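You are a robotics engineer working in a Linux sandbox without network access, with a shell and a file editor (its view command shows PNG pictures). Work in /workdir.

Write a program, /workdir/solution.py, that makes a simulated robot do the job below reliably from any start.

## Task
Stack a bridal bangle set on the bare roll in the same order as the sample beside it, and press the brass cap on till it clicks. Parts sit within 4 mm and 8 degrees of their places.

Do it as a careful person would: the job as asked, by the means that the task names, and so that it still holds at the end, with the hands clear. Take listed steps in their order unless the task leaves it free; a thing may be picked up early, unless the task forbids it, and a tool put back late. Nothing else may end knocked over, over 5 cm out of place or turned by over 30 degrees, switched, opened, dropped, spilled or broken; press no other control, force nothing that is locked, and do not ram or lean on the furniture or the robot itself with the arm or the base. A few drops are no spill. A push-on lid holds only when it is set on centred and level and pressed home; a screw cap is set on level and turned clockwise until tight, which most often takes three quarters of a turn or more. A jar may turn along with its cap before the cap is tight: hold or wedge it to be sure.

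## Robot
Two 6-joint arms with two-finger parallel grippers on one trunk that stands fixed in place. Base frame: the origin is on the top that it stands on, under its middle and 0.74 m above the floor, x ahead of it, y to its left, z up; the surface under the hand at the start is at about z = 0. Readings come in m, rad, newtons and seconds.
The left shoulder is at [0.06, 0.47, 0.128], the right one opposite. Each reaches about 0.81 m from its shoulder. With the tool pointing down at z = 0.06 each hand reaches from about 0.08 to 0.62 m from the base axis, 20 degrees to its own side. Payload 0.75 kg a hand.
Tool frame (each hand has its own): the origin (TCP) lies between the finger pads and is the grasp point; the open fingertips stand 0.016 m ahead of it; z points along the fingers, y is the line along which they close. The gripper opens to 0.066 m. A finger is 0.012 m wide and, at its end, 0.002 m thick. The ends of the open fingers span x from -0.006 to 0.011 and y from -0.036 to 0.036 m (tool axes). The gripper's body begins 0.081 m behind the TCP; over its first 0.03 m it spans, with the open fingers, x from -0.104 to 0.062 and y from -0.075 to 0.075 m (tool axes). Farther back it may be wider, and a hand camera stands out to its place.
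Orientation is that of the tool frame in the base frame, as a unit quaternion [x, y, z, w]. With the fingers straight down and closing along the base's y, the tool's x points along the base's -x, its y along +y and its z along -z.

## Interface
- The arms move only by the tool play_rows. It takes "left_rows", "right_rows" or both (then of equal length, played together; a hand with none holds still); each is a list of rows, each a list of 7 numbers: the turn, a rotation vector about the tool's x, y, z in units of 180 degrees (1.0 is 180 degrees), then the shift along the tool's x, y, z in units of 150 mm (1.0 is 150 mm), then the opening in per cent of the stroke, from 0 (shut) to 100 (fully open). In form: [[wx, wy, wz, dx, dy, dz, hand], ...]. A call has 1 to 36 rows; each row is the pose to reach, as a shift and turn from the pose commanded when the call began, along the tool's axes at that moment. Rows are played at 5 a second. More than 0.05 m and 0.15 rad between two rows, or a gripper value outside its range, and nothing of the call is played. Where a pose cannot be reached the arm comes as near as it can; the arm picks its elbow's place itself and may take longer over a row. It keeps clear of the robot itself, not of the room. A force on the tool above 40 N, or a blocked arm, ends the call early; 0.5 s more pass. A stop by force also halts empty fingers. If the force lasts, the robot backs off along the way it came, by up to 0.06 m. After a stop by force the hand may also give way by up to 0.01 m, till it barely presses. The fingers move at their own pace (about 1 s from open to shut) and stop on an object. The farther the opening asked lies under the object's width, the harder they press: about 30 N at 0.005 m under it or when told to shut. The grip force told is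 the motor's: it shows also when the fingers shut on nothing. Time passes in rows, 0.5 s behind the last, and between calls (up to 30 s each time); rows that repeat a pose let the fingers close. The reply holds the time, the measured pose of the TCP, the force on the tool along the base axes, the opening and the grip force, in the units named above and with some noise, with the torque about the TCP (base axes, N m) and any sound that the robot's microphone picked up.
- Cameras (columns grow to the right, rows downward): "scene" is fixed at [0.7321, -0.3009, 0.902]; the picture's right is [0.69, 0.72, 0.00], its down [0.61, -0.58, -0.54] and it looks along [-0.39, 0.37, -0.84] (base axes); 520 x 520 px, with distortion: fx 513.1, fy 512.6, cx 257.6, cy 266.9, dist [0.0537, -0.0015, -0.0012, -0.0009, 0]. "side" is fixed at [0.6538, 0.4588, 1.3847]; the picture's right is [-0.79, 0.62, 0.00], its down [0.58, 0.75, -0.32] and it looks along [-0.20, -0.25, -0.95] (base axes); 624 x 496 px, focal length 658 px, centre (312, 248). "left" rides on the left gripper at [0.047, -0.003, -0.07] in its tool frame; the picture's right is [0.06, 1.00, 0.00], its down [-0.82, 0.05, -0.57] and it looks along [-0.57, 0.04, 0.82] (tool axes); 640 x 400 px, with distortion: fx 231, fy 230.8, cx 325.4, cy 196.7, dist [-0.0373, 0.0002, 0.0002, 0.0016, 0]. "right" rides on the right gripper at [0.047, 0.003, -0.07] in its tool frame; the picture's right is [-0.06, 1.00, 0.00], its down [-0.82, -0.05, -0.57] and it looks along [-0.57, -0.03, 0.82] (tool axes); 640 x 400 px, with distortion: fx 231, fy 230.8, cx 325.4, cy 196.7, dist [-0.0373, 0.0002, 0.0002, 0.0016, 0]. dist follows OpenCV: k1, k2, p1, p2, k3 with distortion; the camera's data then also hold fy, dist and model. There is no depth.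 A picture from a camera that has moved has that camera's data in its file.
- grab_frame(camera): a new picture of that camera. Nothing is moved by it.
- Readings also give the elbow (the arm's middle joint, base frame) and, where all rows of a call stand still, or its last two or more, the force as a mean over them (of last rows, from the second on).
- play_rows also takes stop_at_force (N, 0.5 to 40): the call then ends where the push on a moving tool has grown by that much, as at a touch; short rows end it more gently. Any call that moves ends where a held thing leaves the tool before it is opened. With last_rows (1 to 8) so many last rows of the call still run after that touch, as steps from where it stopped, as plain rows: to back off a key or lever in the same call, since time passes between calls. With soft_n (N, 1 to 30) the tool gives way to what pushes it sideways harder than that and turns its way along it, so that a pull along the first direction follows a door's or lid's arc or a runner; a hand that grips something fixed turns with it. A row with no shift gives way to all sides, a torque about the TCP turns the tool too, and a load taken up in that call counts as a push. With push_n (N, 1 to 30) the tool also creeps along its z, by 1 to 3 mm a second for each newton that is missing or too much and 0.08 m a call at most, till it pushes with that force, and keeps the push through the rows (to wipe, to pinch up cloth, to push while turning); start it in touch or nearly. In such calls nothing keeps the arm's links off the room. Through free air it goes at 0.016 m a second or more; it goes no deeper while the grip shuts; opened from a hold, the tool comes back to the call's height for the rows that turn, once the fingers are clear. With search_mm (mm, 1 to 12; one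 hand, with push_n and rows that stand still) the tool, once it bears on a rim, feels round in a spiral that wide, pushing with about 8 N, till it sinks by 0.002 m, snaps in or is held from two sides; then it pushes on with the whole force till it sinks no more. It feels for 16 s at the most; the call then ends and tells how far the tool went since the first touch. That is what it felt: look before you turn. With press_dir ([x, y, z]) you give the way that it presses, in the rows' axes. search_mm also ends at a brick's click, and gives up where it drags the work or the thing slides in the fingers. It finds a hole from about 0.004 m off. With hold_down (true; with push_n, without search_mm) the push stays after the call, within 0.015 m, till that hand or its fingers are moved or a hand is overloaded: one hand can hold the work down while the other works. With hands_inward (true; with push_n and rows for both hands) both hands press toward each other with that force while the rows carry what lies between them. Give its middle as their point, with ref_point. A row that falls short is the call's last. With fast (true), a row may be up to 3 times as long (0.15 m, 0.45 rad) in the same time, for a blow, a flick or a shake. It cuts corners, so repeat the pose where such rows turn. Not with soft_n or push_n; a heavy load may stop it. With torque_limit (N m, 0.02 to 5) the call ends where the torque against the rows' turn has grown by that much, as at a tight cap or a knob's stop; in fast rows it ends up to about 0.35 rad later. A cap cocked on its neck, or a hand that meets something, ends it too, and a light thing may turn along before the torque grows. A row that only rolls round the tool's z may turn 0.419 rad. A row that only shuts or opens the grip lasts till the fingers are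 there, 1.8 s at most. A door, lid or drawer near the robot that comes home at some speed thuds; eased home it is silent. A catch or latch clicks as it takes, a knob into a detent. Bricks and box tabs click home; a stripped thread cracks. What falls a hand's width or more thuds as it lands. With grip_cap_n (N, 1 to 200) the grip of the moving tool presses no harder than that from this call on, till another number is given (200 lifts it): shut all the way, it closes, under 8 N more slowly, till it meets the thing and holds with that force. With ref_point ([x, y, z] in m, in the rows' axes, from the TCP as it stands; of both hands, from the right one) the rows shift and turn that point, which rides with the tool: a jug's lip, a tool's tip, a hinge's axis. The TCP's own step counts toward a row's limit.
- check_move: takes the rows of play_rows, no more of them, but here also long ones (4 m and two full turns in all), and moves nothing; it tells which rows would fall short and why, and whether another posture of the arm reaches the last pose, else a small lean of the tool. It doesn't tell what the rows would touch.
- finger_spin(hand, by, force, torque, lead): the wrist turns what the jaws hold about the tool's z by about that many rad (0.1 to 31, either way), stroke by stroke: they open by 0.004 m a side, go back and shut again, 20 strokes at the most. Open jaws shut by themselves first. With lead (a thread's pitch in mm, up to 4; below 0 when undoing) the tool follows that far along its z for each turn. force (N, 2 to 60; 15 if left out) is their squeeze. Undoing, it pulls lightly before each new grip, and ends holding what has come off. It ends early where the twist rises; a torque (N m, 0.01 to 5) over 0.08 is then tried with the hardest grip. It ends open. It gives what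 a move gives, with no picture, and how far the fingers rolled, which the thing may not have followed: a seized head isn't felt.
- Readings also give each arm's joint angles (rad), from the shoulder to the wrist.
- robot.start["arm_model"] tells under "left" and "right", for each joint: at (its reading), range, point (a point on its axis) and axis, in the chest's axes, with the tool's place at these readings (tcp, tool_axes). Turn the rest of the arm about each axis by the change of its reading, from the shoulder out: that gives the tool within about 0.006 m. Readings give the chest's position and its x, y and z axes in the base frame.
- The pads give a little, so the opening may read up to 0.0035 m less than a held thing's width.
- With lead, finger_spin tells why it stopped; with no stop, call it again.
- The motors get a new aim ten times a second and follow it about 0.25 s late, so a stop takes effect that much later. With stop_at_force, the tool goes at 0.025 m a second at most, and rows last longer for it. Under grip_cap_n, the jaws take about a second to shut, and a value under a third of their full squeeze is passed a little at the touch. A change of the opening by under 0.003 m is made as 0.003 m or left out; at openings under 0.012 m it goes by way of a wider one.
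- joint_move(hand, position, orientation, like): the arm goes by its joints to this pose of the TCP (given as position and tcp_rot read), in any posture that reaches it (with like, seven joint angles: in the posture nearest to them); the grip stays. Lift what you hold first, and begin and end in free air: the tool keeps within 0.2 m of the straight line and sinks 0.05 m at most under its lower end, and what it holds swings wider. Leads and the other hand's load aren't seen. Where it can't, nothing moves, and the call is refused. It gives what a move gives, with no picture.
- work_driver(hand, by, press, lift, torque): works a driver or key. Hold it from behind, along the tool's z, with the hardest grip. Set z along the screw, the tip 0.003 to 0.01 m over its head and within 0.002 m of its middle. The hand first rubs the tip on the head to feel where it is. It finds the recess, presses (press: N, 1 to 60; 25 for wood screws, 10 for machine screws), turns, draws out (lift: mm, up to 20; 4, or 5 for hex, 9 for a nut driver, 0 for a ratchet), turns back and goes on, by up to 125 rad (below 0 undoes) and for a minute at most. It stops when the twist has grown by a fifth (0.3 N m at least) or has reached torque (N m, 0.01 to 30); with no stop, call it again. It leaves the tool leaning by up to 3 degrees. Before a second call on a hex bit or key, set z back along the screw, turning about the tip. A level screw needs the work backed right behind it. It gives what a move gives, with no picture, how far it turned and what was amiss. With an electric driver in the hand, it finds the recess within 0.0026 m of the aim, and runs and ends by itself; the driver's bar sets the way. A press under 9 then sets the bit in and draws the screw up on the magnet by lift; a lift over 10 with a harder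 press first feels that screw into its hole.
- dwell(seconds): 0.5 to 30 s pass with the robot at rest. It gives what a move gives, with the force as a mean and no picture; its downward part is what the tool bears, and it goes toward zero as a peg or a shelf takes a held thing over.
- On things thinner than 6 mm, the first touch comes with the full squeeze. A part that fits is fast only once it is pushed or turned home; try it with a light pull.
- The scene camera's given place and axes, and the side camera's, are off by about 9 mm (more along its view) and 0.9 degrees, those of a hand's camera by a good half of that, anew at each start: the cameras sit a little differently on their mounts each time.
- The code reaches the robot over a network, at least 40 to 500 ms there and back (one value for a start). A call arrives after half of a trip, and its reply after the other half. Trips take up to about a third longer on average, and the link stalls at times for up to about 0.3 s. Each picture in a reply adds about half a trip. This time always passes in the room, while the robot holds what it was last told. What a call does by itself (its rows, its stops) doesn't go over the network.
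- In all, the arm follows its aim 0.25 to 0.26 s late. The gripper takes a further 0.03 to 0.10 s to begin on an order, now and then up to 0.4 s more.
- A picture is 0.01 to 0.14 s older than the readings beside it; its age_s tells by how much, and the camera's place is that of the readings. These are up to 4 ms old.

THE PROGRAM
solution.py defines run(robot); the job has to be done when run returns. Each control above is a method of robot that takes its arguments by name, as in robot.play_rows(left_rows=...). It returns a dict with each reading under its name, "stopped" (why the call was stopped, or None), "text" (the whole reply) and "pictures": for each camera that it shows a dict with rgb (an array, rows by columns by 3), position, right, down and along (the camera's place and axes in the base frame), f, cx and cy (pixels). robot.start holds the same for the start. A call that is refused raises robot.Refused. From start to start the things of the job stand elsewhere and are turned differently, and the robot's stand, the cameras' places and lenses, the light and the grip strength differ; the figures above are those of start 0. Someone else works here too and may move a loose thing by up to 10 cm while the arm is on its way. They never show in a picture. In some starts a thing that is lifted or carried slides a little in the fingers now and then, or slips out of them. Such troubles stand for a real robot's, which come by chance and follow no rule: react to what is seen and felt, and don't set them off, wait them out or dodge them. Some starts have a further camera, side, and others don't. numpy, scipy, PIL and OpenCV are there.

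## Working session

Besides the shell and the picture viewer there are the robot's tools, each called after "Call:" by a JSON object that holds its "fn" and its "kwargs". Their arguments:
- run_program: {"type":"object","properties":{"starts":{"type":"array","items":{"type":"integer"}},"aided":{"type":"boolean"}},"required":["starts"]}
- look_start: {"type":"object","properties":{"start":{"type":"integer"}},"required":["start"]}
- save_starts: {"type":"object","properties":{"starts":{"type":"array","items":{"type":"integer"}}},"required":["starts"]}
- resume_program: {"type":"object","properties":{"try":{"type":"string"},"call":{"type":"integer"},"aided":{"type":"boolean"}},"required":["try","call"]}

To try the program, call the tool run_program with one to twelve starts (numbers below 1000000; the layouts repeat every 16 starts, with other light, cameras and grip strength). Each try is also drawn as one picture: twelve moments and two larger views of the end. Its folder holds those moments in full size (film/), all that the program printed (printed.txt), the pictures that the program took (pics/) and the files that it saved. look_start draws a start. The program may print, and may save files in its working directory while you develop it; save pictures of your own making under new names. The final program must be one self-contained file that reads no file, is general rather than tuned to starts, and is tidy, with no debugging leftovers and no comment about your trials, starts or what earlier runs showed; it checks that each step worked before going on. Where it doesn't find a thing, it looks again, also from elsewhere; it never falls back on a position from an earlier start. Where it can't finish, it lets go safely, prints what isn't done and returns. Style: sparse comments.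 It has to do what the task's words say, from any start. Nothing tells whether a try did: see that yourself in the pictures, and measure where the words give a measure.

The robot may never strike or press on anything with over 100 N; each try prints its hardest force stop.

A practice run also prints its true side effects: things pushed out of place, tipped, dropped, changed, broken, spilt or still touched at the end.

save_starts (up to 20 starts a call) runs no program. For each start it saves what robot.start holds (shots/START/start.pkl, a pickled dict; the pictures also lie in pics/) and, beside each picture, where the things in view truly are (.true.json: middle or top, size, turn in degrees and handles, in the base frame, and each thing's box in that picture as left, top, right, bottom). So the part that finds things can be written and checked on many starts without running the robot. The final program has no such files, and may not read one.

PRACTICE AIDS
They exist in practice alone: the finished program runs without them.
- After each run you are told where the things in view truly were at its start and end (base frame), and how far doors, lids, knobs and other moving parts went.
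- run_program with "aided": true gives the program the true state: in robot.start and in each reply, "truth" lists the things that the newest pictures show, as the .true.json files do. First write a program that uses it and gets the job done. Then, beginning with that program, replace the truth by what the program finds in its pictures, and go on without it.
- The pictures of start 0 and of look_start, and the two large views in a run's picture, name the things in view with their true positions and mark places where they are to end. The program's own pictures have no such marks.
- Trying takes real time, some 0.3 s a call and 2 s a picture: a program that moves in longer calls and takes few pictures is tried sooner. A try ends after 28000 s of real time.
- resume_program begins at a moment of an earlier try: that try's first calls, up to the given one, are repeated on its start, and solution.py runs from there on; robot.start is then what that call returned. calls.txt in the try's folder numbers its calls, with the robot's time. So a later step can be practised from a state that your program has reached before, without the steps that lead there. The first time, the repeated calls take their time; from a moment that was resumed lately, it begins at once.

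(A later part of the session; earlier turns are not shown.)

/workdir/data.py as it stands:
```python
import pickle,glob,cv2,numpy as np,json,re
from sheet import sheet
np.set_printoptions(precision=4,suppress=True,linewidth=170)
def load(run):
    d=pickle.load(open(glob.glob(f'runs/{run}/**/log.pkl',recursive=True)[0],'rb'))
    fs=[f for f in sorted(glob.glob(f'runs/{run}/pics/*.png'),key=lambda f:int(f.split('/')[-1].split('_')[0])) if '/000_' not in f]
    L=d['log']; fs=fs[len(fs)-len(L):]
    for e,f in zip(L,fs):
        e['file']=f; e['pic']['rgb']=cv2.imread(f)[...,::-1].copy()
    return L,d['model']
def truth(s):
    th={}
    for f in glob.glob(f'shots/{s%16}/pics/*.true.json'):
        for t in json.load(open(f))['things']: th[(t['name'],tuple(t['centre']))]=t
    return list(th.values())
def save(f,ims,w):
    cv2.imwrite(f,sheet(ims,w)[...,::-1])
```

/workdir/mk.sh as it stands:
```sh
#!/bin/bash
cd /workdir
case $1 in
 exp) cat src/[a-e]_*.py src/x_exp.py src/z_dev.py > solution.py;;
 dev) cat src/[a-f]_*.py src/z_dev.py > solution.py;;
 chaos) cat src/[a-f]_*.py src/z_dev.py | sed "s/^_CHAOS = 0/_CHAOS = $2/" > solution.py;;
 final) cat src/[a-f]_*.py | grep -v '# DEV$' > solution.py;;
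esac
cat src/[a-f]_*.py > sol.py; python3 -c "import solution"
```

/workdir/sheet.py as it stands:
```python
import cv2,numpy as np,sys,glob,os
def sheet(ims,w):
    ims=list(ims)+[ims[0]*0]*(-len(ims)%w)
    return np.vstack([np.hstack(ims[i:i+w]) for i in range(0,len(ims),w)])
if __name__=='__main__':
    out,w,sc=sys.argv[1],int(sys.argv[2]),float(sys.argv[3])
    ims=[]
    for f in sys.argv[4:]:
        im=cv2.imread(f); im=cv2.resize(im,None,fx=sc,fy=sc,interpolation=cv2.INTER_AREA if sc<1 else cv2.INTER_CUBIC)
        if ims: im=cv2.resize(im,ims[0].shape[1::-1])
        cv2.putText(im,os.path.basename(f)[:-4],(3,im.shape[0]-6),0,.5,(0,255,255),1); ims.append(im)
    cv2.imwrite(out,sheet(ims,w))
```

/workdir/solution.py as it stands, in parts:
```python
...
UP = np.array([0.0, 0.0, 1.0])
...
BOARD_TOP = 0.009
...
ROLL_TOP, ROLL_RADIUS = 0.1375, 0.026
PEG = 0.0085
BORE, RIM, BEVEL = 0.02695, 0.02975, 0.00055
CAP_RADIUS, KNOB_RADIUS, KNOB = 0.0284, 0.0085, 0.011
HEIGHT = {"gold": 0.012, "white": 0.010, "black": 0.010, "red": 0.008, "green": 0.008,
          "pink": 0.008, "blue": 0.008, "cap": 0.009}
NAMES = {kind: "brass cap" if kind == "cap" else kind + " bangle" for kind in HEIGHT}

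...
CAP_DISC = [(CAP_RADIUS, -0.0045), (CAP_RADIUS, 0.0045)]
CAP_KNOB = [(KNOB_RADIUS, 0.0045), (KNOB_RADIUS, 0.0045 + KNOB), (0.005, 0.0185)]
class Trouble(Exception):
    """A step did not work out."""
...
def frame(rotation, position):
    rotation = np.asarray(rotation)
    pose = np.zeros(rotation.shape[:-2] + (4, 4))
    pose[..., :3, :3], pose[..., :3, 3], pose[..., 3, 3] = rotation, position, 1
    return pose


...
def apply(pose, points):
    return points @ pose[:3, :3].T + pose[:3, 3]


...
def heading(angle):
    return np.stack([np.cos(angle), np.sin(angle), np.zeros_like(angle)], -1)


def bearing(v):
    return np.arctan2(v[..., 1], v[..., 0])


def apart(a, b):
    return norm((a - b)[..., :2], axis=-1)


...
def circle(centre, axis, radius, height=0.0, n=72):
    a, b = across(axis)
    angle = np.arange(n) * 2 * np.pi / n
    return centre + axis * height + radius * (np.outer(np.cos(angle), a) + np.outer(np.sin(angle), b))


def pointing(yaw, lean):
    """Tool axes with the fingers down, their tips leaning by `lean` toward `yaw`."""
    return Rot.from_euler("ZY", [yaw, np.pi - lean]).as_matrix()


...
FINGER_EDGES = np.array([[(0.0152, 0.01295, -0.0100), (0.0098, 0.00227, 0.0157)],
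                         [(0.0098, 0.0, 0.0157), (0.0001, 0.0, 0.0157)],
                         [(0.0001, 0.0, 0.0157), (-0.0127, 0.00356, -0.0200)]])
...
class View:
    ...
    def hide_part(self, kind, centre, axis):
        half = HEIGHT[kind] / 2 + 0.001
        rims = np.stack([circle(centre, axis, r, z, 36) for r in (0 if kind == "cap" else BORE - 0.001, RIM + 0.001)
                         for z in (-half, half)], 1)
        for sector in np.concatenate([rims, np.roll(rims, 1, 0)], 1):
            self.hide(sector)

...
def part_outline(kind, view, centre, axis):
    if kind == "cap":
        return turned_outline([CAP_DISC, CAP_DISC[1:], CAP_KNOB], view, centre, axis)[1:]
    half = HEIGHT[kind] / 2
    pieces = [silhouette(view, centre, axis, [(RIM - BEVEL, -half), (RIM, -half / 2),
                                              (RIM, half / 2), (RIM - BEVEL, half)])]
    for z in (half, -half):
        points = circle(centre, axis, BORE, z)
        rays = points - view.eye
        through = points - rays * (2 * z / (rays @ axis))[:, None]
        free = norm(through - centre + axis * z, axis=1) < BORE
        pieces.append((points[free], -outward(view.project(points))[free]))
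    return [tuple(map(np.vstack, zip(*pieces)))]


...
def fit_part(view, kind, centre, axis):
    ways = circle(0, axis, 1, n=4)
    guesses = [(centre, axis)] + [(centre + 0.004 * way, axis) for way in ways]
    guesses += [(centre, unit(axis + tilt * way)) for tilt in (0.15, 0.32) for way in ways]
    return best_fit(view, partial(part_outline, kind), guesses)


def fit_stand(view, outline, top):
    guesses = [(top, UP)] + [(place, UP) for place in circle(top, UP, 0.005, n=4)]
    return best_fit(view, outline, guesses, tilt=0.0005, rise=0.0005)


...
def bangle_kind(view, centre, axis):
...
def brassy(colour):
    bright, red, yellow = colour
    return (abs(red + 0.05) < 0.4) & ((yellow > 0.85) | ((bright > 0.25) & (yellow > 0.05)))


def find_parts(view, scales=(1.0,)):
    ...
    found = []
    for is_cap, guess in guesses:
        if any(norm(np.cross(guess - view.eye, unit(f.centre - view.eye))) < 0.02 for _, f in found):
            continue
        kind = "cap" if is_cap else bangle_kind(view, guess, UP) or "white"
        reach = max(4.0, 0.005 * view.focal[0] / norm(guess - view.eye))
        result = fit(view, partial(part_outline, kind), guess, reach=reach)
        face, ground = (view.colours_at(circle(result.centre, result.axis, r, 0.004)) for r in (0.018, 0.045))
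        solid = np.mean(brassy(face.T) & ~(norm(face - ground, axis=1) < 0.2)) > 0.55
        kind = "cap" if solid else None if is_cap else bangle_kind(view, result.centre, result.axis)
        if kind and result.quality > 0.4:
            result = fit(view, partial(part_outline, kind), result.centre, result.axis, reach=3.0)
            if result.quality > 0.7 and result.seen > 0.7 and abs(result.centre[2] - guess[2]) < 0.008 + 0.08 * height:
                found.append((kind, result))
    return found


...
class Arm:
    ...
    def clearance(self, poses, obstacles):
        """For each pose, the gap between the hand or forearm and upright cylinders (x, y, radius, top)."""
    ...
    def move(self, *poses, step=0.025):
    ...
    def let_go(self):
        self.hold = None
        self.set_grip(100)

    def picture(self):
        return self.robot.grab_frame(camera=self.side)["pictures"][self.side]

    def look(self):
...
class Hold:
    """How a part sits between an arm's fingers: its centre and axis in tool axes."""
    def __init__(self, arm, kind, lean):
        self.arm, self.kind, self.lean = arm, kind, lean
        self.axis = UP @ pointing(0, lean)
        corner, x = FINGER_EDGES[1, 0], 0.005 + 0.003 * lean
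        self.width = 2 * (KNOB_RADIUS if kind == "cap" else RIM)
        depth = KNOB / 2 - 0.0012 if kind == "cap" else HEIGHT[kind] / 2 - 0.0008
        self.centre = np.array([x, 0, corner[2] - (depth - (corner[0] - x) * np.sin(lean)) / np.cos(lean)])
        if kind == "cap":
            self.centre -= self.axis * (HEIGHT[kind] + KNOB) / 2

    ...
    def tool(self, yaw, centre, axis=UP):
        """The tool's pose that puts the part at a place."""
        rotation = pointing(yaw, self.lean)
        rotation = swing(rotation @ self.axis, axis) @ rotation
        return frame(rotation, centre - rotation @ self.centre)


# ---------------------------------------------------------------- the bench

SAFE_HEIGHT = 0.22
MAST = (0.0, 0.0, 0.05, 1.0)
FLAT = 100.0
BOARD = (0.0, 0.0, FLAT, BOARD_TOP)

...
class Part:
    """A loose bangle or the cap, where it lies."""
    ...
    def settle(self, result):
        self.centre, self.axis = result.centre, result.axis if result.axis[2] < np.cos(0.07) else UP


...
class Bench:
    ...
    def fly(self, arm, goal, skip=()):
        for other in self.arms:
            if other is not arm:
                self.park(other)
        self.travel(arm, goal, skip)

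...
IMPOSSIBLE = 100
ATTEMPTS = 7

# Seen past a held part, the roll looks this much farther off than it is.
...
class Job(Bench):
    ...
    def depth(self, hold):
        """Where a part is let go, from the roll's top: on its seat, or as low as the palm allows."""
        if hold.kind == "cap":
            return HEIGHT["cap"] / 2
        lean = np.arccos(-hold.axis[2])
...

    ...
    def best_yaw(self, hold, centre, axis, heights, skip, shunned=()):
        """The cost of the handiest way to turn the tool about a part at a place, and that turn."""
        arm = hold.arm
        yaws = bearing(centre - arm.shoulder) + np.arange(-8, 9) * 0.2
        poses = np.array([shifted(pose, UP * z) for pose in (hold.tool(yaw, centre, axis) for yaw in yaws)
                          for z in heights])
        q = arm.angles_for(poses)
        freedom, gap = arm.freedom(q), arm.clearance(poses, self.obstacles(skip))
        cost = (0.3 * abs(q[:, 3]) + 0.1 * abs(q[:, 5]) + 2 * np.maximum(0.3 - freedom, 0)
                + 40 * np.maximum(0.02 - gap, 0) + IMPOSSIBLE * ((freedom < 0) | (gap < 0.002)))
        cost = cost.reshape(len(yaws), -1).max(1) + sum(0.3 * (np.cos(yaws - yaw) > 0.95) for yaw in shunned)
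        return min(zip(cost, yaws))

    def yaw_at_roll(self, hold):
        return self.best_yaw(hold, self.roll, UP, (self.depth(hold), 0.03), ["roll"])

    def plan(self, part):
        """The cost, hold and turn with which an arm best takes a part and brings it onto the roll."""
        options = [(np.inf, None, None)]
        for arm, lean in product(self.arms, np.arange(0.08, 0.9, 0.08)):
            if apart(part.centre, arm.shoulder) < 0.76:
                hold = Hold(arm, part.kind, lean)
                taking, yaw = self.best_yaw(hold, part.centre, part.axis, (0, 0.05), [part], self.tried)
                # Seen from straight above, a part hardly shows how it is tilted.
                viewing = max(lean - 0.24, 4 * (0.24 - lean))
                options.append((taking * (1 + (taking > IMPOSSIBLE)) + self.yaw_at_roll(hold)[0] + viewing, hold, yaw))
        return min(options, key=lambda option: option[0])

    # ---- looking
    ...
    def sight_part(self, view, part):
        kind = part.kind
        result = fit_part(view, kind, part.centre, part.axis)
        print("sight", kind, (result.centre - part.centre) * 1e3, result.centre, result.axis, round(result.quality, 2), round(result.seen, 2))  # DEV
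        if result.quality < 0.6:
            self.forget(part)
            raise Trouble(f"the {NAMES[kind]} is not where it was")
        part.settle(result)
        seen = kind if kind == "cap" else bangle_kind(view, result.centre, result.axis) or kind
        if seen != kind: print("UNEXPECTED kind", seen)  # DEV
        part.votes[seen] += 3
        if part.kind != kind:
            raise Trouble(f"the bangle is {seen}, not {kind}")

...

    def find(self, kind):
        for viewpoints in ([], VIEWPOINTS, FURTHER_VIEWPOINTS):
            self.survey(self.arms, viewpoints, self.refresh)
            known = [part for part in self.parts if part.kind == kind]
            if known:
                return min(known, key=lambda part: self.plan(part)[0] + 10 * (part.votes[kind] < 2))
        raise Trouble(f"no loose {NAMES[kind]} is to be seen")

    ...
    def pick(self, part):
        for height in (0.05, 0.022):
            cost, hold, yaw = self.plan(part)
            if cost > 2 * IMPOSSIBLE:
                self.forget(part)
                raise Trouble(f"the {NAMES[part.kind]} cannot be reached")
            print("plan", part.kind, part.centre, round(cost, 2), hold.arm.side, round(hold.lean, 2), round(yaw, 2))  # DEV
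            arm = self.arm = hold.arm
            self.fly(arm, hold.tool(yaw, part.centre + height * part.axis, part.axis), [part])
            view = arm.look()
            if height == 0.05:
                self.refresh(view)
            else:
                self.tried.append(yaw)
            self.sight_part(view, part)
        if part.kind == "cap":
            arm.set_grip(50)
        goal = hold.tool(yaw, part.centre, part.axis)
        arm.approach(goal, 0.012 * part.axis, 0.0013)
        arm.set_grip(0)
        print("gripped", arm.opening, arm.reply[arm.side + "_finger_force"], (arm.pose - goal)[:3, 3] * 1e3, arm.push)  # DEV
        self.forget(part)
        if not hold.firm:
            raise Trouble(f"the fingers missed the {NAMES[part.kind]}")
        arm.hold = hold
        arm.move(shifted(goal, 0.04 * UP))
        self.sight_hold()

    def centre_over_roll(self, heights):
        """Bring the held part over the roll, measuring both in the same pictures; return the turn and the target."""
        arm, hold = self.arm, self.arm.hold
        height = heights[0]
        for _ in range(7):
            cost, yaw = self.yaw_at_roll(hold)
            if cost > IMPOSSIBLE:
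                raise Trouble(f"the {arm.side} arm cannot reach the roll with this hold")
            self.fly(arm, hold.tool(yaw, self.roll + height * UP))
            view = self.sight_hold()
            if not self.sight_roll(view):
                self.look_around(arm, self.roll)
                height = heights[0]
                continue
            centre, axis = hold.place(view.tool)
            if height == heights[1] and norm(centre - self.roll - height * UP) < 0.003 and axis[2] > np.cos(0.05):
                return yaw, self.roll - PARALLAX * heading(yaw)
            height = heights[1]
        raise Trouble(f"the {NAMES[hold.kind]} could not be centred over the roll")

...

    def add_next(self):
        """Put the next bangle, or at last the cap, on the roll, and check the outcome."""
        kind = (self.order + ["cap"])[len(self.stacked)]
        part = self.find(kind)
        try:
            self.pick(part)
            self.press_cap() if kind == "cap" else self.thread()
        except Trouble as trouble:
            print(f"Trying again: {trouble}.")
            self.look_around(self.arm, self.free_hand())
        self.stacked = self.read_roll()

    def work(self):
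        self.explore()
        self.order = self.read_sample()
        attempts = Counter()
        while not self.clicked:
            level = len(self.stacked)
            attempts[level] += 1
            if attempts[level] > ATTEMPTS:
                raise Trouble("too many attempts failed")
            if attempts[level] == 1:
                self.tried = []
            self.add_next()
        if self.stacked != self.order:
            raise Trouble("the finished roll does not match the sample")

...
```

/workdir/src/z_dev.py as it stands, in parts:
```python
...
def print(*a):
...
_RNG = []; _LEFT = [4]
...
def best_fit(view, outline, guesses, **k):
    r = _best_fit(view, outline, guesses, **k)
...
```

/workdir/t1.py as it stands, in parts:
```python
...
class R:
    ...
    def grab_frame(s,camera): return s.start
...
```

```bash
cd /workdir && grep -n "CHAOS cap" -A40 runs/013_start21/dev.txt | cut -c1-200 | head -60; echo; grep -n "CHAOS cap" -A30 runs/013_start25/dev.txt | cut -c1-200 | head -40
```

```text
222:[c343 p121] CHAOS cap 14 19 [0.3377, 0.1049, 0.2144]
223-[c344 p121] NOTE play_rows the held thing left the tool []
224-[c346 p121] Trying again: the brass cap slipped out of the fingers.
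225-[c349 p122] new cap [0.3861 0.096  0.0155] 0.79 0.15 <brass roll cap err [ 7.1 -0.  -6.5] tilt 147>
226-[c353 p124] stand [0.3161 0.11   0.1375] 0.1810344827586207 0.3620689655172414
227-[c353 p124] stand [0.2261 0.266  0.1375] 0.8571428571428571 0.0
228-[c356 p125] roll [ 3.1361  0.2184 -0.1185] [0.3193 0.1102 0.1374] 0.79 1.0
229-[c356 p125] stack gorewhregrblblgrrewhrego 3.36 
230-[c356 p125] plan cap [0.6122 0.1594 0.0134] 0.24 left 0.4 -0.31
231-[c359 p126] sight cap [  6.4815  -4.3581 -15.1105] [ 0.6187  0.1551 -0.0017] [-0.2972 -0.0029  0.9548] 0.18 1.0
232-[c359 p126] Trying again: the brass cap is not where it was.
233-[c369 p130] roll [ 0.0255  0.0365 -0.0524] [0.3193 0.1102 0.1373] 0.79 1.0
234-[c369 p130] stack gorewhregrblblgrrewhrego 3.43 
235-[c369 p130] Trying again: the brass cap cannot be reached.
236-[c375 p132] stand [0.3169 0.1159 0.1375] 0.0 0.0
237-[c375 p132] stand [0.2419 0.2719 0.1375] 0.07758620689655173 0.5517241379310345
238-[c377 p133] roll [-0.0782  0.1532  0.232 ] [0.3192 0.1104 0.1376] 0.8 1.0
239-[c377 p133] stack gorewhregrblblgrrewhrego 3.46 
240-[c386 p137] new cap [0.3858 0.0988 0.0154] 0.78 0.19 <brass roll cap err [ 6.8  2.8 -6.6] tilt 147>
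241-[c415 p151] stand [0.3156 0.1117 0.1375] 0.18974358974358974 0.47692307692307695
242-[c415 p151] stand [0.2376 0.2707 0.1375] 0.1597222222222222 0.53125
243-[c415 p151] Trying again: the brass cap cannot be reached.
244-[c421 p153] stand [0.3187 0.1141 0.1375] 0.0 0.0
245-[c421 p153] stand [0.2407 0.2731 0.1375] 0.06896551724137931 0.5517241379310345
246-[c423 p154] roll [ 3.7063 -1.3734 -0.0688] [0.3193 0.1103 0.1374] 0.77 1.0
247-[c423 p154] stack gorewhregrblblgrrewhrego 3.57 
248-[c426 p155] new red [0.3217 0.105  0.016 ] 0.76 0.14 <beaded gold bangle err [  5.7  -4.  -13. ] tilt 0>
249-[c432 p158] new cap [0.3855 0.099  0.0165] 0.74 0.2 <brass roll cap err [ 6.5  3.  -5.5] tilt 147>
250-[c434 p159] new gold [0.3166 0.1049 0.0174] 0.7 0.14 <red bangle err [  1.6  -2.1 -82.6] tilt 0>
251-[c436 p160] new cap [0.6116 0.1633 0.0128] 0.83 0.07 <brass roll cap err [232.6  67.3  -9.2] tilt 147>
252-[c461 p172] stand [0.3162 0.1117 0.1375] 0.2136602451838879 0.4746059544658494
253-[c461 p172] stand [0.2412 0.2707 0.1375] 0.1672473867595819 0.5226480836236934
254-[c461 p172] plan cap [0.6116 0.1633 0.0128] 0.22 left 0.4 -0.31
255-[c464 p173] sight cap [ 7.4674 -1.2631 -7.6534] [0.6191 0.162  0.0052] [-0.0513  0.028   0.9983] 0.2 1.0
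256-[c464 p173] Trying again: the brass cap is not where it was.
257-[c474 p177] roll [ 2.7583 -1.3827 -0.0796] [0.3189 0.1103 0.1374] 0.79 1.0
258-[c474 p177] stack gorewhregrblblgrrewhrego 3.46 
259-[c474 p177] Trying again: the brass cap cannot be reached.
260-[c480 p179] stand [0.3191 0.1139 0.1375] 0.0 0.0
261-[c480 p179] stand [0.2441 0.2699 0.1375] 0.1724137931034483 0.5
262-[c482 p180] roll [ 0.3597 -0.1057 -0.1931] [0.3193 0.1102 0.1372] 0.81 1.0

252:[c424 p154] CHAOS cap 1 6 [0.3242, 0.0716, 0.1887]
253-[c425 p154] NOTE play_rows the held thing left the tool []
254-[c427 p154] Trying again: the brass cap slipped out of the fingers.
255-[c434 p157] stand [0.3201 0.0662 0.1375] 0.16379310344827586 0.5689655172413793
256-[c434 p157] stand [0.2361 0.2282 0.1375] 0.12048192771084337 0.46987951807228917
257-[c437 p158] roll [ 1.5631  2.8909 -1.6376] [0.3216 0.0691 0.1359] 0.75 1.0
258-[c437 p158] stack gorewhregrblblgrrewhrego 3.65 
259-[c475 p176] stand [0.321  0.0673 0.1375] 0.11282051282051282 0.6256410256410256
260-[c475 p176] stand [0.249  0.2293 0.1375] 0.23983739837398374 0.4146341463414634
261-[c508 p192] new white [0.3198 0.0924 0.0161] 0.72 0.08 <green bangle err [  0.8  17.4 -75.9] tilt 0>
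262-[c516 p196] stand [0.3247 0.0693 0.1375] 0.10480769230769231 0.6019230769230769
263-[c516 p196] stand [0.2467 0.2313 0.1375] 0.16425992779783394 0.48014440433212996
264-[c516 p196] Not done: no loose brass cap is to be seen. Still to go on the roll: brass cap.
265-[c517 p196] real 1094 cpu 87
```

```bash
cd /workdir && python3 dv.py 013_start19 2 1 - 137 141 188 189 && cp v/o.png v/o1.png && python3 dv.py 013_start21 2 1 - 122 125 126 137 && cp v/o.png v/o2.png && python3 dv.py 013_start25 2 1 - 154 155 157 158
```

```text
(no output)
```

View /workdir/v/o1.png

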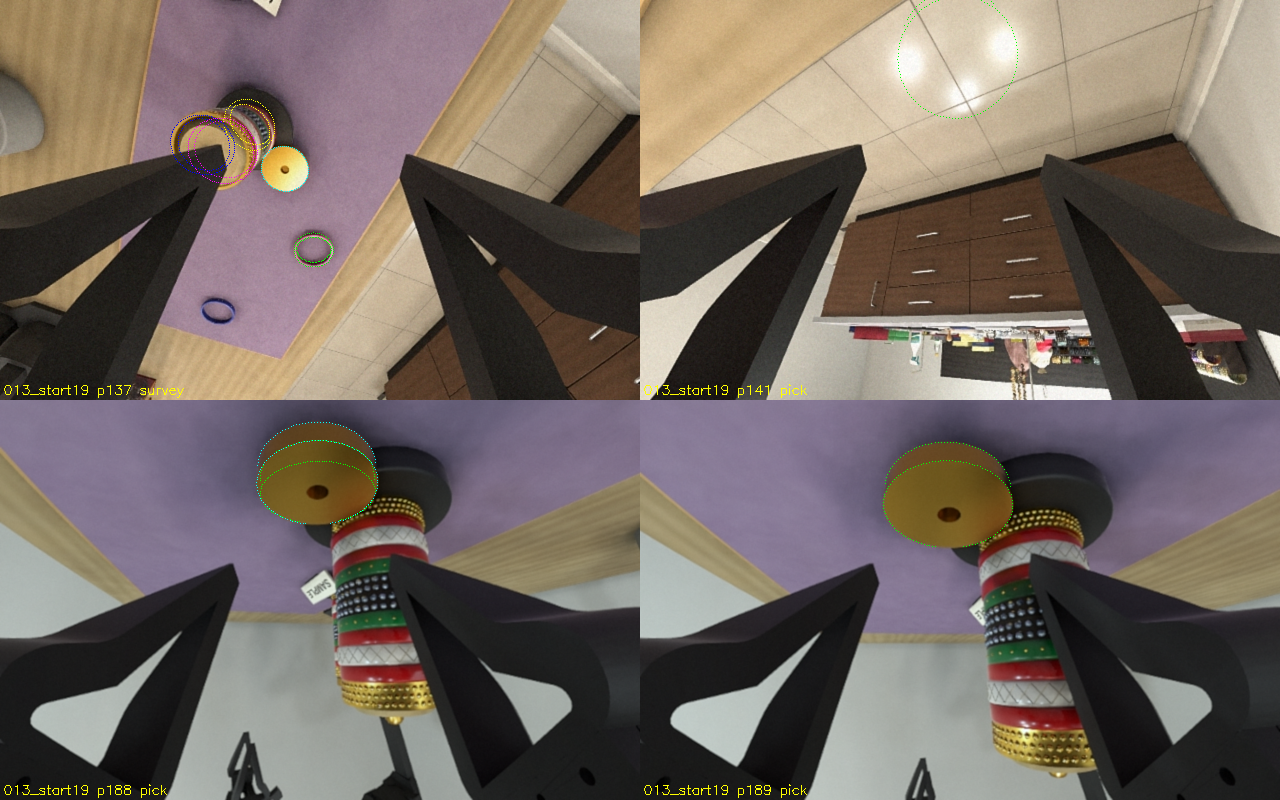

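View /workdir/v/o2.png

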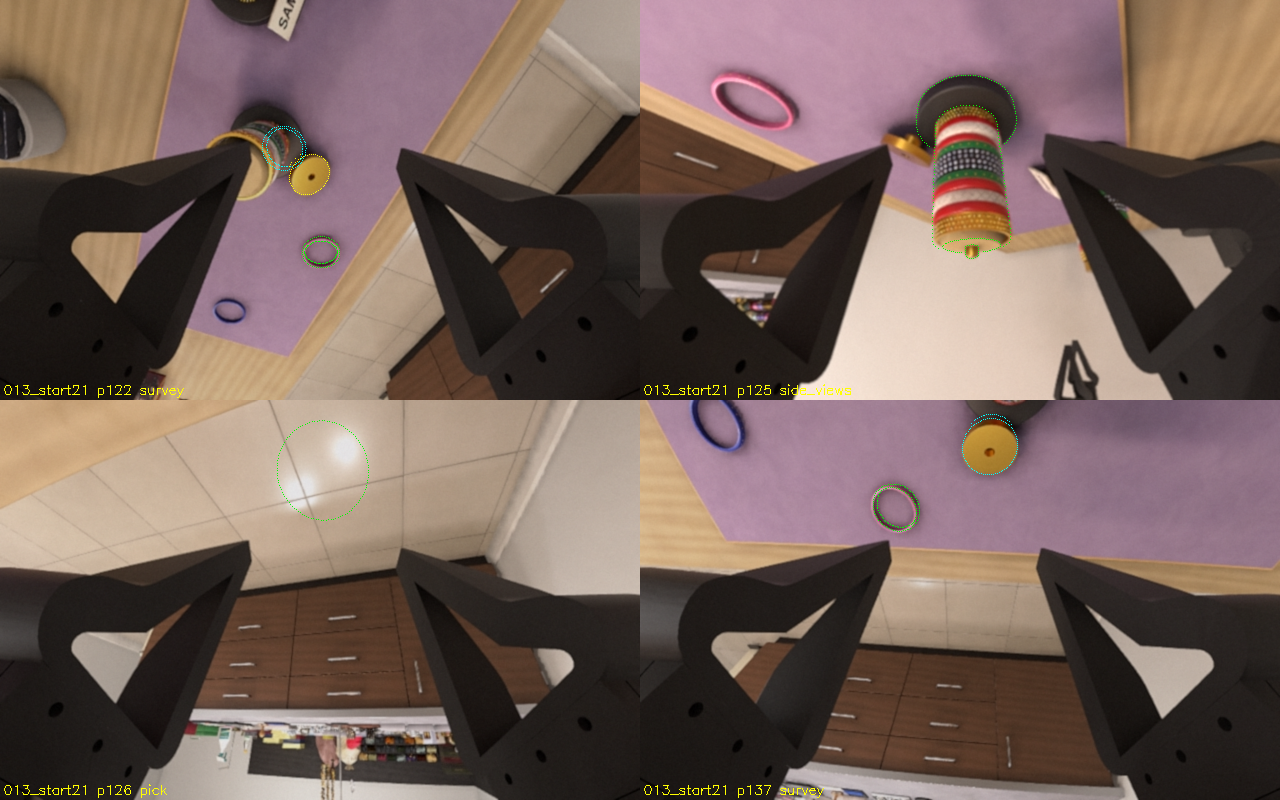

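View /workdir/v/o.png

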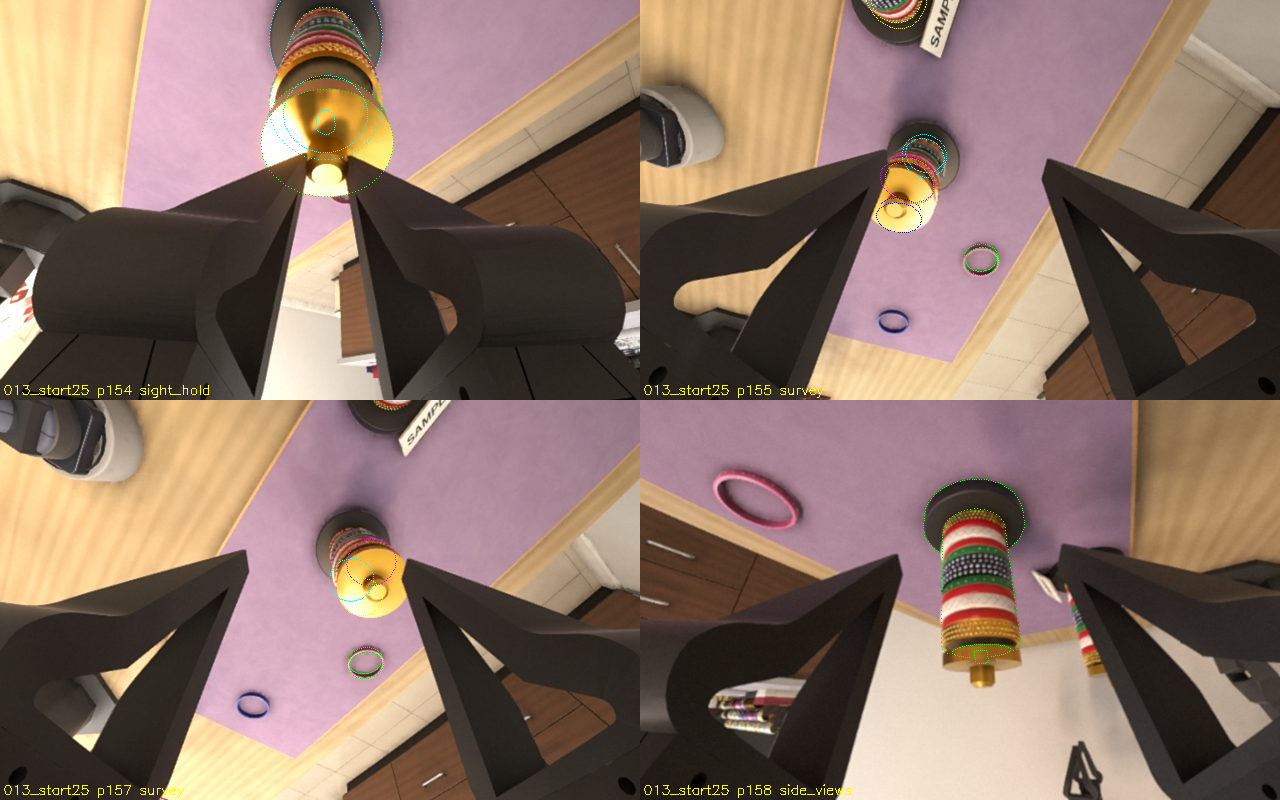

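```bash
cd /workdir && cat > ph.py <<'E'
import glob,re,sys,numpy as np
for f in sorted(sum([glob.glob(f'runs/{a}_*/dev.txt') for a in sys.argv[1:]],[])):
    for l in open(f):
        m=re.search(r'err \[([^\]]*)\]',l)
        if m and ('new ' in l or "] {" in l):
            e=np.array(m.group(1).split(),float)
            p=np.array(re.findall(r'\[([-\d. ]+)\]',l)[0].split(),float)
            if np.hypot(*e[:2])>25 and (p[0]>.52 or p[0]<.2 or abs(p[1])>.5): print(f[5:16],l.strip()[:110])
E
python3 ph.py 011 012 013 | head -40; cat t1.py | head -40; cat t6.py; python3 - <<'E'
import data
t=data.truth(0)
for x in t: print(x)
E
```

```text
012_start10 [c53 p23] {'cap': 1} [0.6142 0.1701 0.0135] <brass roll cap err [127.2 -15.9  -7.5] tilt 0>
012_start13 [c53 p23] {'cap': 1} [ 0.5809 -0.2454  0.0135] <carved white bangle err [ 65.9 -40.4   2.5] tilt 13>
012_start13 [c53 p23] {'cap': 1} [ 0.5821 -0.4764  0.0134] <carved white bangle err [  67.1 -271.4    2.4] tilt 13>
013_start19 [c53 p23] {'cap': 1} [0.6027 0.1697 0.0135] <studded black bangle err [163.7 -59.3  -0.5] tilt 0>
013_start21 [c53 p23] {'cap': 1} [0.6122 0.1594 0.0134] <brass roll cap err [106.2  68.4  -7.6] tilt 0>
013_start21 [c436 p160] new cap [0.6116 0.1633 0.0128] 0.83 0.07 <brass roll cap err [232.6  67.3  -9.2] tilt 147>
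013_start21 [c495 p186] new cap [0.6137 0.1628 0.0121] 0.76 0.06 <brass roll cap err [234.7  66.8  -9.9] tilt 147>
import pickle,numpy as np
from sol import *
np.set_printoptions(precision=3,suppress=True,linewidth=190)
class R:
    def __init__(s,n): s.start=pickle.load(open(f'shots/{n}/start.pkl','rb'))
    def grab_frame(s,camera): return s.start
    class Refused(Exception): pass
if __name__=='__main__':
    j=Job(R(0)); a=j.arms[0]
    for vp in VIEWPOINTS+FURTHER_VIEWPOINTS+[(0.33,0.38,0.5,0.35),(0.32,0.40,0.5,0.3),(0.30,0.42,0.5,0.3),(0.52,0.46,0,-0.3),(0.36,0.46,0,-0.3)]:
        p=j.viewpoint(a,*vp); q=a.angles_for(p)
        hb=HAND_BALLS[:,:3]@p[:3,:3].T+p[:3,3]
        tip=Rot.from_euler("ZY", q[:2] - [0, 0.2]).apply([a.links[0], 0, 0])+a.shoulder
        print(vp,p[:3,3],q,round(a.freedom(q),2),'hand ymax %.3f'%(hb[:,1]+HAND_BALLS[:,3]).max(),tip)
    import data
    for s in range(16):
        T=data.truth(s); P=np.array([t['centre'] for t in T if t['name'].endswith(('bangle','cap'))])
        print(s,P.min(0),P.max(0),[np.array(t['centre'][:2]) for t in T if 'roll' in t['name'] and 'cap' not in t['name'] or 'sample' in t['name']])
from dv import *
from sol import *
import data
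C=Counter()
for run in ('010_start0','010_start5','010_start6','010_start7','006_start1','006_start2','006_start3','008_start13'):
    r=Run(run); s=int(run.split('start')[1])
    T=[(next(k for k in('cap','gold','white','black','green','pink','blue','red') if k in t['name']),np.array(t['centre'])) for t in data.truth(s) if t['name'].endswith(('bangle','cap'))]
    S=[np.array(t['centre']) for t in data.truth(s) if 'sample' in t['name'] or 'bare' in t['name']]
    for n,m in r.views.items():
        if n>22: break
        v=r.view(n)
        for kind,x in find_parts(v,(1,.92,1.08)):
            pl=on_board(v,kind,x.centre); k,p=min(T,key=lambda t:apart(t[1],pl))
            if apart(p,pl)>.04: k='stand' if min(apart(q,pl) for q in S)<.06 else kind if kind in('pink','blue') else 'none'
            C[k,kind]+=1
            if k!=kind and k!='stand': print(run,n,k,kind,pl,x)
print(C)
{'name': 'bare bangle roll', 'centre': [0.335, 0.148, 0.078], 'size': [0.096, 0.096, 0.138], 'yaw': 90.0, 'tilt': 0, 'foot_top_z': [0.009, 0.147], 'box': [15, -28, 200, 86]}
{'name': 'beaded gold bangle', 'centre': [0.279, 0.018, 0.015], 'size': [0.06, 0.059, 0.012], 'yaw': 90.0, 'tilt': 0, 'foot_top_z': [0.009, 0.021], 'box': [2, -15, 57, 13]}
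{'name': 'red bangle', 'centre': [0.532, 0.494, 0.013], 'size': [0.06, 0.059, 0.008], 'yaw': 98.0, 'tilt': 0, 'foot_top_z': [0.009, 0.017], 'box': [398, 161, 437, 196]}
{'name': 'carved white bangle', 'centre': [0.497, -0.181, 0.014], 'size': [0.06, 0.059, 0.01], 'yaw': 125.0, 'tilt': 0, 'foot_top_z': [0.009, 0.019], 'box': [-16, 145, 22, 182]}
{'name': 'red bangle', 'centre': [0.377, 0.278, 0.013], 'size': [0.06, 0.059, 0.008], 'yaw': 90.0, 'tilt': 0, 'foot_top_z': [0.009, 0.017], 'box': [243, 42, 294, 97]}
{'name': 'green bangle', 'centre': [0.354, 0.003, 0.013], 'size': [0.06, 0.059, 0.008], 'yaw': 175.0, 'tilt': 0, 'foot_top_z': [0.009, 0.017], 'box': [19, 28, 79, 86]}
{'name': 'studded black bangle', 'centre': [0.496, 0.273, 0.014], 'size': [0.06, 0.059, 0.01], 'yaw': 3.0, 'tilt': 0, 'foot_top_z': [0.009, 0.019], 'box': [255, 139, 296, 179]}
{'name': 'studded black bangle', 'centre': [0.279, -0.08, 0.014], 'size': [0.06, 0.059, 0.01], 'yaw': 90.0, 'tilt': 0, 'foot_top_z': [0.009, 0.019]}
{'name': 'green bangle', 'centre': [0.377, 0.376, 0.013], 'size': [0.06, 0.059, 0.008], 'yaw': 90.0, 'tilt': 0, 'foot_top_z': [0.009, 0.017], 'box': [324, 42, 373, 96]}
{'name': 'red bangle', 'centre': [0.377, -0.08, 0.013], 'size': [0.06, 0.059, 0.008], 'yaw': 90.0, 'tilt': 0, 'foot_top_z': [0.009, 0.017], 'box': [-13, 52, 33, 107]}
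{'name': 'carved white bangle', 'centre': [0.377, 0.493, 0.014], 'size': [0.06, 0.059, 0.01], 'yaw': -61.0, 'tilt': 0, 'foot_top_z': [0.009, 0.019], 'box': [416, 42, 468, 97]}
{'name': 'red bangle', 'centre': [0.459, -0.069, 0.013], 'size': [0.06, 0.059, 0.008], 'yaw': -164.0, 'tilt': 0, 'foot_top_z': [0.009, 0.017], 'box': [22, 118, 70, 160]}
{'name': 'beaded gold bangle', 'centre': [0.515, 0.385, 0.015], 'size': [0.06, 0.059, 0.012], 'yaw': -13.0, 'tilt': 0, 'foot_top_z': [0.009, 0.021], 'box': [330, 152, 369, 189]}
{'name': 'brass roll cap', 'centre': [0.45, 0.185, 0.021], 'size': [0.057, 0.055, 0.023], 'yaw': -95.0, 'tilt': 0, 'foot_top_z': [0.009, 0.032], 'box': [187, 107, 232, 151]}
{'name': 'sample bangle set', 'centre': [0.26, 0.308, 0.085], 'size': [0.096, 0.112, 0.152], 'yaw': 90.0, 'tilt': 0, 'foot_top_z': [0.009, 0.162], 'box': [245, -31, 327, 10]}
{'name': 'blue bangle', 'centre': [0.377, -0.178, 0.013], 'size': [0.06, 0.059, 0.008], 'yaw': 90.0, 'tilt': 0, 'foot_top_z': [0.009, 0.017]}
```

```bash
cd /workdir && cp -r src src_013 && python3 - <<'E'
import re
def sub(f,a,b,n=1):
    s=open(f).read(); assert s.count(a)>=1,(f,a); 
    if n==1: assert s.count(a)==1,(f,a,s.count(a))
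    open(f,'w').write(s.replace(a,b))
A,B,C,D,E=[f'src/{x}.py' for x in ('a_geom','b_vision','c_arm','d_job','e_work')]
sub(A,'''          "pink": 0.008, "blue": 0.008, "cap": 0.009}
NAMES = {kind: "brass cap" if kind == "cap" else kind + " bangle" for kind in HEIGHT}''',
'''          "pink": 0.008, "blue": 0.008, "cap": 0.009, "upturned": 0.009}
CAPS = {"cap": "brass cap", "upturned": "upturned cap"}
NAMES = {kind: CAPS.get(kind, kind + " bangle") for kind in HEIGHT}''')
sub(B,'(0 if kind == "cap" else BORE - 0.001','(0 if kind in CAPS else BORE - 0.001')
sub(B,'''    if kind == "cap":
        return turned_outline''','''    if kind in CAPS:
        return turned_outline''')
sub(B,'for tilt in (0.15, 0.32) for way','for tilt in (0.15, 0.32, 0.6) for way')
sub(B,'''def fit_stand(view''','''def fit_perched(view, kind, top):
    """The best fit of a cap that sits on the roll's peg, or of a bangle that hangs on its head."""
    guesses = [(top + UP * (HEIGHT[kind] / 2 + z), UP) for z in (0.001, PEG) if kind == "cap"]
    for tilt, way in product((0.3,) if kind == "cap" else (0.35, 0.65, 0.95), circle(0, UP, 1, n=8)):
        place = 0.008 * way + 0.009 * UP if kind == "cap" else (0.028 - BORE * np.cos(tilt)) * way - 0.01 * tilt * UP
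        guesses.append((top + place, UP * np.cos(tilt) + way * np.sin(tilt)))
    return best_fit(view, partial(part_outline, kind), guesses)


def fit_stand(view''')
sub(B,'''        solid = np.mean(brassy(face.T) & ~(norm(face - ground, axis=1) < 0.2)) > 0.55
''','''        on_cloth = np.mean(norm(ground[:, 1:], axis=1) < 0.15) > 0.15
        solid = on_cloth and np.mean(brassy(face.T) & ~(norm(face - ground, axis=1) < 0.2)) > 0.55
''')
sub(C,'corner, x = FINGER_EDGES[1, 0], 0.005','corner, x = FINGER_EDGES[1, int(lean < 0)], 0.005')
sub(C,'2 * (KNOB_RADIUS if kind == "cap" else RIM)','2 * {"cap": KNOB_RADIUS, "upturned": CAP_RADIUS}.get(kind, RIM)')
sub(C,'''        return frame(rotation, centre - rotation @ self.centre)
''','''        return frame(rotation, centre - rotation @ self.centre)

    def tip_over(self):
        """Have the upturned cap laid down past its edge, or else tipped for a better hold; return its height then."""
        tip = 1.15 - self.lean if self.lean < -0.85 else 0.55
        self.lean += tip
        self.axis = Rot.from_euler("y", tip).apply(self.axis)
        return max(r * np.sin(tip) + z * np.cos(tip) for r, z in CAP_DISC + CAP_KNOB)
''')
sub(C,'''        return self.robot.grab_frame(camera=self.side)["pictures"][self.side]''',
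'''        reply = self.robot.grab_frame(camera=self.side)
        self.heard += str(reply.get("heard") or "")
        return reply["pictures"][self.side]''')
sub(E,'''        yaws = bearing(centre - arm.shoulder) + np.arange(-8, 9) * 0.2
''','''        yaws = bearing(centre - arm.shoulder) + np.arange(-11, 12) * 0.2
''')
sub(E,'''        cost = (0.3 * abs(q[:, 3]) + 0.1 * abs(q[:, 5]) + 2 * np.maximum(0.3 - freedom, 0)
                + 40 * np.maximum(0.02 - gap, 0) + IMPOSSIBLE * ((freedom < 0) | (gap < 0.002)))''',
'''        sunk = arm.clearance(poses, np.array([BOARD])) < min(centre[2] - BOARD_TOP - 0.008, -0.004)
        cost = (0.3 * abs(q[:, 3]) + 0.1 * abs(q[:, 5]) + 2 * np.maximum(0.3 - freedom, 0)
                + 40 * np.maximum(0.02 - gap, 0) + IMPOSSIBLE * ((freedom < 0) | (gap < 0.002) | sunk))''')
sub(E,'''        return self.best_yaw(hold, self.roll, UP, (self.depth(hold), 0.03), ["roll"])
''','''        if hold.kind == "upturned" or hold.lean < 0:
            return IMPOSSIBLE + 5, None
        return self.best_yaw(hold, self.roll, UP, (self.depth(hold), 0.03), ["roll"])
''')
sub(E,'''        options = [(np.inf, None, None)]
        for arm, lean in product(self.arms, np.arange(0.08, 0.9, 0.08)):
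            if apart(part.centre, arm.shoulder) < 0.76:
                hold = Hold(arm, part.kind, lean)
                taking, yaw = self.best_yaw(hold, part.centre, part.axis, (0, 0.05), [part], self.tried)
                # Seen from straight above, a part hardly shows how it is tilted.
                viewing = max(lean - 0.24, 4 * (0.24 - lean))
                options.append((taking * (1 + (taking > IMPOSSIBLE)) + self.yaw_at_roll(hold)[0] + viewing, hold, yaw))
        return min(options, key=lambda option: option[0])
''','''        best = np.inf, None, None
        skip = [part, "roll"] if part.centre[2] > ROLL_TOP / 2 else [part]
        for lean, arm in product(LEANS, self.arms):
            if apart(part.centre, arm.shoulder) < 0.76 and (lean > 0 or best[0] > IMPOSSIBLE):
                hold = Hold(arm, part.kind, lean)
                taking, yaw = self.best_yaw(hold, part.centre, part.axis, (0, 0.05), skip, self.tried)
                # Seen from straight above, a part hardly shows how it is tilted.
                leaning = 4 * (lean + 1.3) if part.kind == "upturned" else max(lean - 0.24, 4 * (0.24 - lean))
                cost = taking * (1 + (taking > IMPOSSIBLE)) + self.yaw_at_roll(hold)[0] + leaning
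                if cost < best[0]:
                    best = cost, hold, yaw
        return best
''')
sub(E,'''ATTEMPTS = 7
''','''ATTEMPTS = 9
LEANS = np.r_[0.08:0.9:0.08, -0.1:-1.3:-0.16]
''')
sub(E,'seen = kind if kind == "cap" else bangle_kind','seen = kind if kind in CAPS else bangle_kind')
sub(E,'''    def find(self, kind):
''','''    def find_perched(self, kind):
        """A dropped part that has stayed on top of the roll, if there is one."""
        holds = [Hold(arm, kind, lean) for arm in self.arms for lean in (0.24, 0.5)]
        hold = min(holds, key=lambda h: self.yaw_at_roll(h)[0] + h.lean + (h.arm is not self.arm))
        self.fly(hold.arm, hold.tool(self.yaw_at_roll(hold)[1], self.roll + 0.055 * UP))
        view = hold.arm.look()
        result = fit_perched(view, kind, self.roll)
        if kind == "cap":
            fits = result.centre[2] > self.roll[2] + 0.002
        else:
            fits = result.axis[2] < np.cos(0.15) and bangle_kind(view, result.centre, result.axis) == kind
        print("perched", kind, fits, (result.centre - self.roll) * 1e3, result.axis, round(result.quality, 2), round(result.seen, 2), on_top(self.roll))  # DEV
        if fits and result.quality > 0.6:
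            part = Part(result.centre)
            part.settle(result)
            part.votes[kind] = 9
            return part
        return None

    def find(self, kind):
''')
sub(E,'''        if not hold.firm:
            raise Trouble(f"the fingers missed the {NAMES[part.kind]}")
''','''        if part.kind == "cap" and arm.opening < 0.004 and BOARD_TOP + 0.01 < part.centre[2] < ROLL_TOP / 2:
            # A cap that stands off the board with no knob on top lies upside down.
            arm.let_go()
            part.votes = Counter(upturned=9)
            self.parts.append(part)
            return self.pick(part)
        if not hold.firm:
            raise Trouble(f"the fingers missed the {NAMES[part.kind]}")
''')
sub(E,'''    def add_next(self):''','''    def add_next(self, retry):''')
sub(E,'''        part = self.find(kind)
''','''        part = (retry and self.find_perched(kind)) or self.find(kind)
''')
sub(E,'self.add_next()','self.add_next(attempts[level] > 1)')
sub(E,'f"the {arm.side} arm cannot reach the roll with this hold"','f"the {NAMES[hold.kind]} needs another hold to go on the roll"')
E
cat >> src/z_dev.py <<'E'
def on_top(top):
    return [(t['name'], np.round((np.array(t['centre']) - top) * 1e3).tolist(), t['tilt']) for t in _TRUTH if t['centre'][2] > 0.105 and apart(np.array(t['centre']), top) < 0.05 and (t['tilt'] > 4 or t['centre'][2] > 0.133)]
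_NEAR = 0
_cor = Job.centre_over_roll
_DROPS = Counter()
def _cor2(s, heights):
    yaw, top = _cor(s, heights)
    if not _RNG: _RNG.append(np.random.default_rng(int(abs(s.arm.robot.start['pictures']['scene']['position'][0]) * 1e4) + int(_NEAR * 1000)))
    g, arm, hold = _RNG[0], s.arm, s.arm.hold
    cap = hold.kind == 'cap'
    if _NEAR and _DROPS[len(s.stacked)] < 1 + cap and (cap or g.random() < _NEAR):
        _DROPS[len(s.stacked)] += 1
        off = heading(np.array(g.uniform(0, 6.283))) * (g.uniform(0, 1) ** 2 * 0.025 if cap else g.uniform(0.003, 0.02)) + UP * g.uniform(heights[1], heights[0])
        arm.move(hold.tool(yaw, top + off))
        print('CHAOS', hold.kind, off * 1e3)
        arm.let_go()
        raise Trouble('chaos')
    return yaw, top
Job.centre_over_roll = _cor2
E
sed -i 's|^ final)| near) cat src/[a-f]_*.py src/z_dev.py \| sed "s/^_NEAR = 0/_NEAR = $2/" > solution.py;;\n final)|' mk.sh; ./mk.sh near 0.3; cat > t18.py <<'E'
from t1 import *
import time
j=Job(R(0)); j.roll=np.array([.31,.118,ROLL_TOP]); j.sample=np.array([.232,.278,ROLL_TOP]); j.middle=np.array([.42,.15,.013])
h=Hold(j.arms[0],'upturned',-1.0); print(h.centre,h.axis); print(h.tip_over(),h.lean,h.axis,UP@pointing(0,h.lean))
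for kind in ('cap','upturned'):
  for a in np.arange(0,6.28,.785):
    for tilt in (0,.55):
        p=Part(np.r_[j.roll[:2],.0275]+heading(np.array(a))*.062); p.votes[kind]=5; p.axis=UP*np.cos(tilt)+np.sin(tilt)*heading(np.array(a+1.3))
        j.parts=[p]; t=time.time(); c,h,y=j.plan(p); print(kind,round(a,2),tilt,round(c,2),h.arm.side,round(h.lean,2),round(y,2),round(time.time()-t,2))
for a in np.arange(0,6.28,.785):
    for tilt in (.4,.9):
        w=heading(np.array(a)); p=Part(j.roll+w*.01-.008*UP); p.votes['red']=5; p.axis=UP*np.cos(tilt)+np.sin(tilt)*w
        j.parts=[]; t=time.time(); c,h,y=j.plan(p); print('red',round(a,2),tilt,round(c,2),h.arm.side,round(h.lean,2),round(y,2),h.tool(y,p.centre,p.axis)[:3,1],round(time.time()-t,2))
E
python3 t18.py
```

```text
[0.002 0.    0.012] [ 0.841  0.    -0.54 ]
0.026231035153338557 1.15 [-0.913  0.    -0.408] [-0.913  0.    -0.408]
cap 0.0 0 1.0 left 0.48 -2.65 0.29
cap 0.0 0.55 1.14 left 0.16 -0.05 0.32
cap 0.78 0 0.87 left 0.64 -2.41 0.29
cap 0.78 0.55 1.89 left 0.16 -2.01 0.28
cap 1.57 0 0.77 left 0.32 -0.86 0.29
cap 1.57 0.55 203.69 left 0.08 -0.66 0.41
cap 2.36 0 0.8 left 0.32 -0.98 0.27
cap 2.36 0.55 0.44 left 0.24 -0.98 0.27
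cap 3.14 0 0.89 left 0.32 -0.68 0.27
cap 3.14 0.55 0.3 left 0.24 -0.08 0.28
cap 3.92 0 0.71 right 0.64 0.81 0.27
cap 3.92 0.55 0.95 left 0.32 0.51 0.27
cap 4.71 0 0.71 right 0.64 1.53 0.3
cap 4.71 0.55 0.79 right 0.64 1.33 0.32
cap 5.5 0 0.91 right 0.64 2.08 0.28
cap 5.5 0.55 1.38 left 0.08 -0.93 0.29
upturned 0.0 0 107.4 left -0.9 0.35 0.24
upturned 0.0 0.55 107.72 left -0.74 -0.05 0.26
upturned 0.78 0 107.04 left -0.9 0.79 0.28
upturned 0.78 0.55 106.64 left -1.06 0.19 0.26
upturned 1.57 0 113.51 left 0.56 -2.06 0.26
upturned 1.57 0.55 308.14 left -1.22 0.34 0.26
upturned 2.36 0 308.34 left -1.22 -2.78 0.28
upturned 2.36 0.55 111.41 left 0.16 -0.98 0.27
upturned 3.14 0 107.18 left -0.9 -3.08 0.28
upturned 3.14 0.55 107.93 left -0.74 -3.28 0.27
upturned 3.92 0 107.06 left -0.9 -2.29 0.27
upturned 3.92 0.55 106.96 right -1.06 3.21 0.26
upturned 4.71 0 107.71 right -0.9 -1.07 0.28
upturned 4.71 0.55 108.78 left -0.74 -2.43 0.25
upturned 5.5 0 107.29 right -0.9 -0.92 0.24
upturned 5.5 0.55 109.64 left -0.26 -0.93 0.25
red 0.0 0.4 0.09 left 0.24 -0.73 [ 0.618  0.742 -0.261] 0.28
red 0.0 0.9 0.34 left 0.4 -0.73 [ 0.417  0.742 -0.525] 0.27
red 0.78 0.4 0.13 left 0.24 -0.53 [ 0.452  0.808 -0.377] 0.27
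red 0.78 0.9 0.27 left 0.24 -0.33 [ 0.084  0.706 -0.704] 0.28
red 1.57 0.4 0.1 left 0.24 -0.54 [ 0.514  0.79  -0.334] 0.26
red 1.57 0.9 0.42 left 0.32 1.26 [-0.952  0.19  -0.239] 0.27
red 2.36 0.4 0.18 left 0.24 -1.76 [ 0.937 -0.139  0.321] 0.31
red 2.36 0.9 1.49 right 0.88 1.18 [-0.68   0.131 -0.722] 0.27
red 3.14 0.4 0.13 left 0.24 -1.37 [0.903 0.197 0.382] 0.27
red 3.14 0.9 0.32 left 0.24 -1.97 [ 0.572 -0.391  0.721] 0.3
red 3.92 0.4 0.12 left 0.24 -1.38 [0.935 0.147 0.324] 0.26
red 3.92 0.9 0.23 left 0.24 -1.38 [ 0.758 -0.029  0.651] 0.27
red 4.71 0.4 0.07 left 0.24 -1.17 [0.919 0.362 0.154] 0.3
red 4.71 0.9 0.73 left 0.4 -0.97 [0.823 0.352 0.446] 0.26
red 5.5 0.4 0.02 left 0.24 -0.95 [ 0.804  0.591 -0.063] 0.26
red 5.5 0.9 0.61 right 0.64 0.15 [0.062 0.771 0.634] 0.29
```

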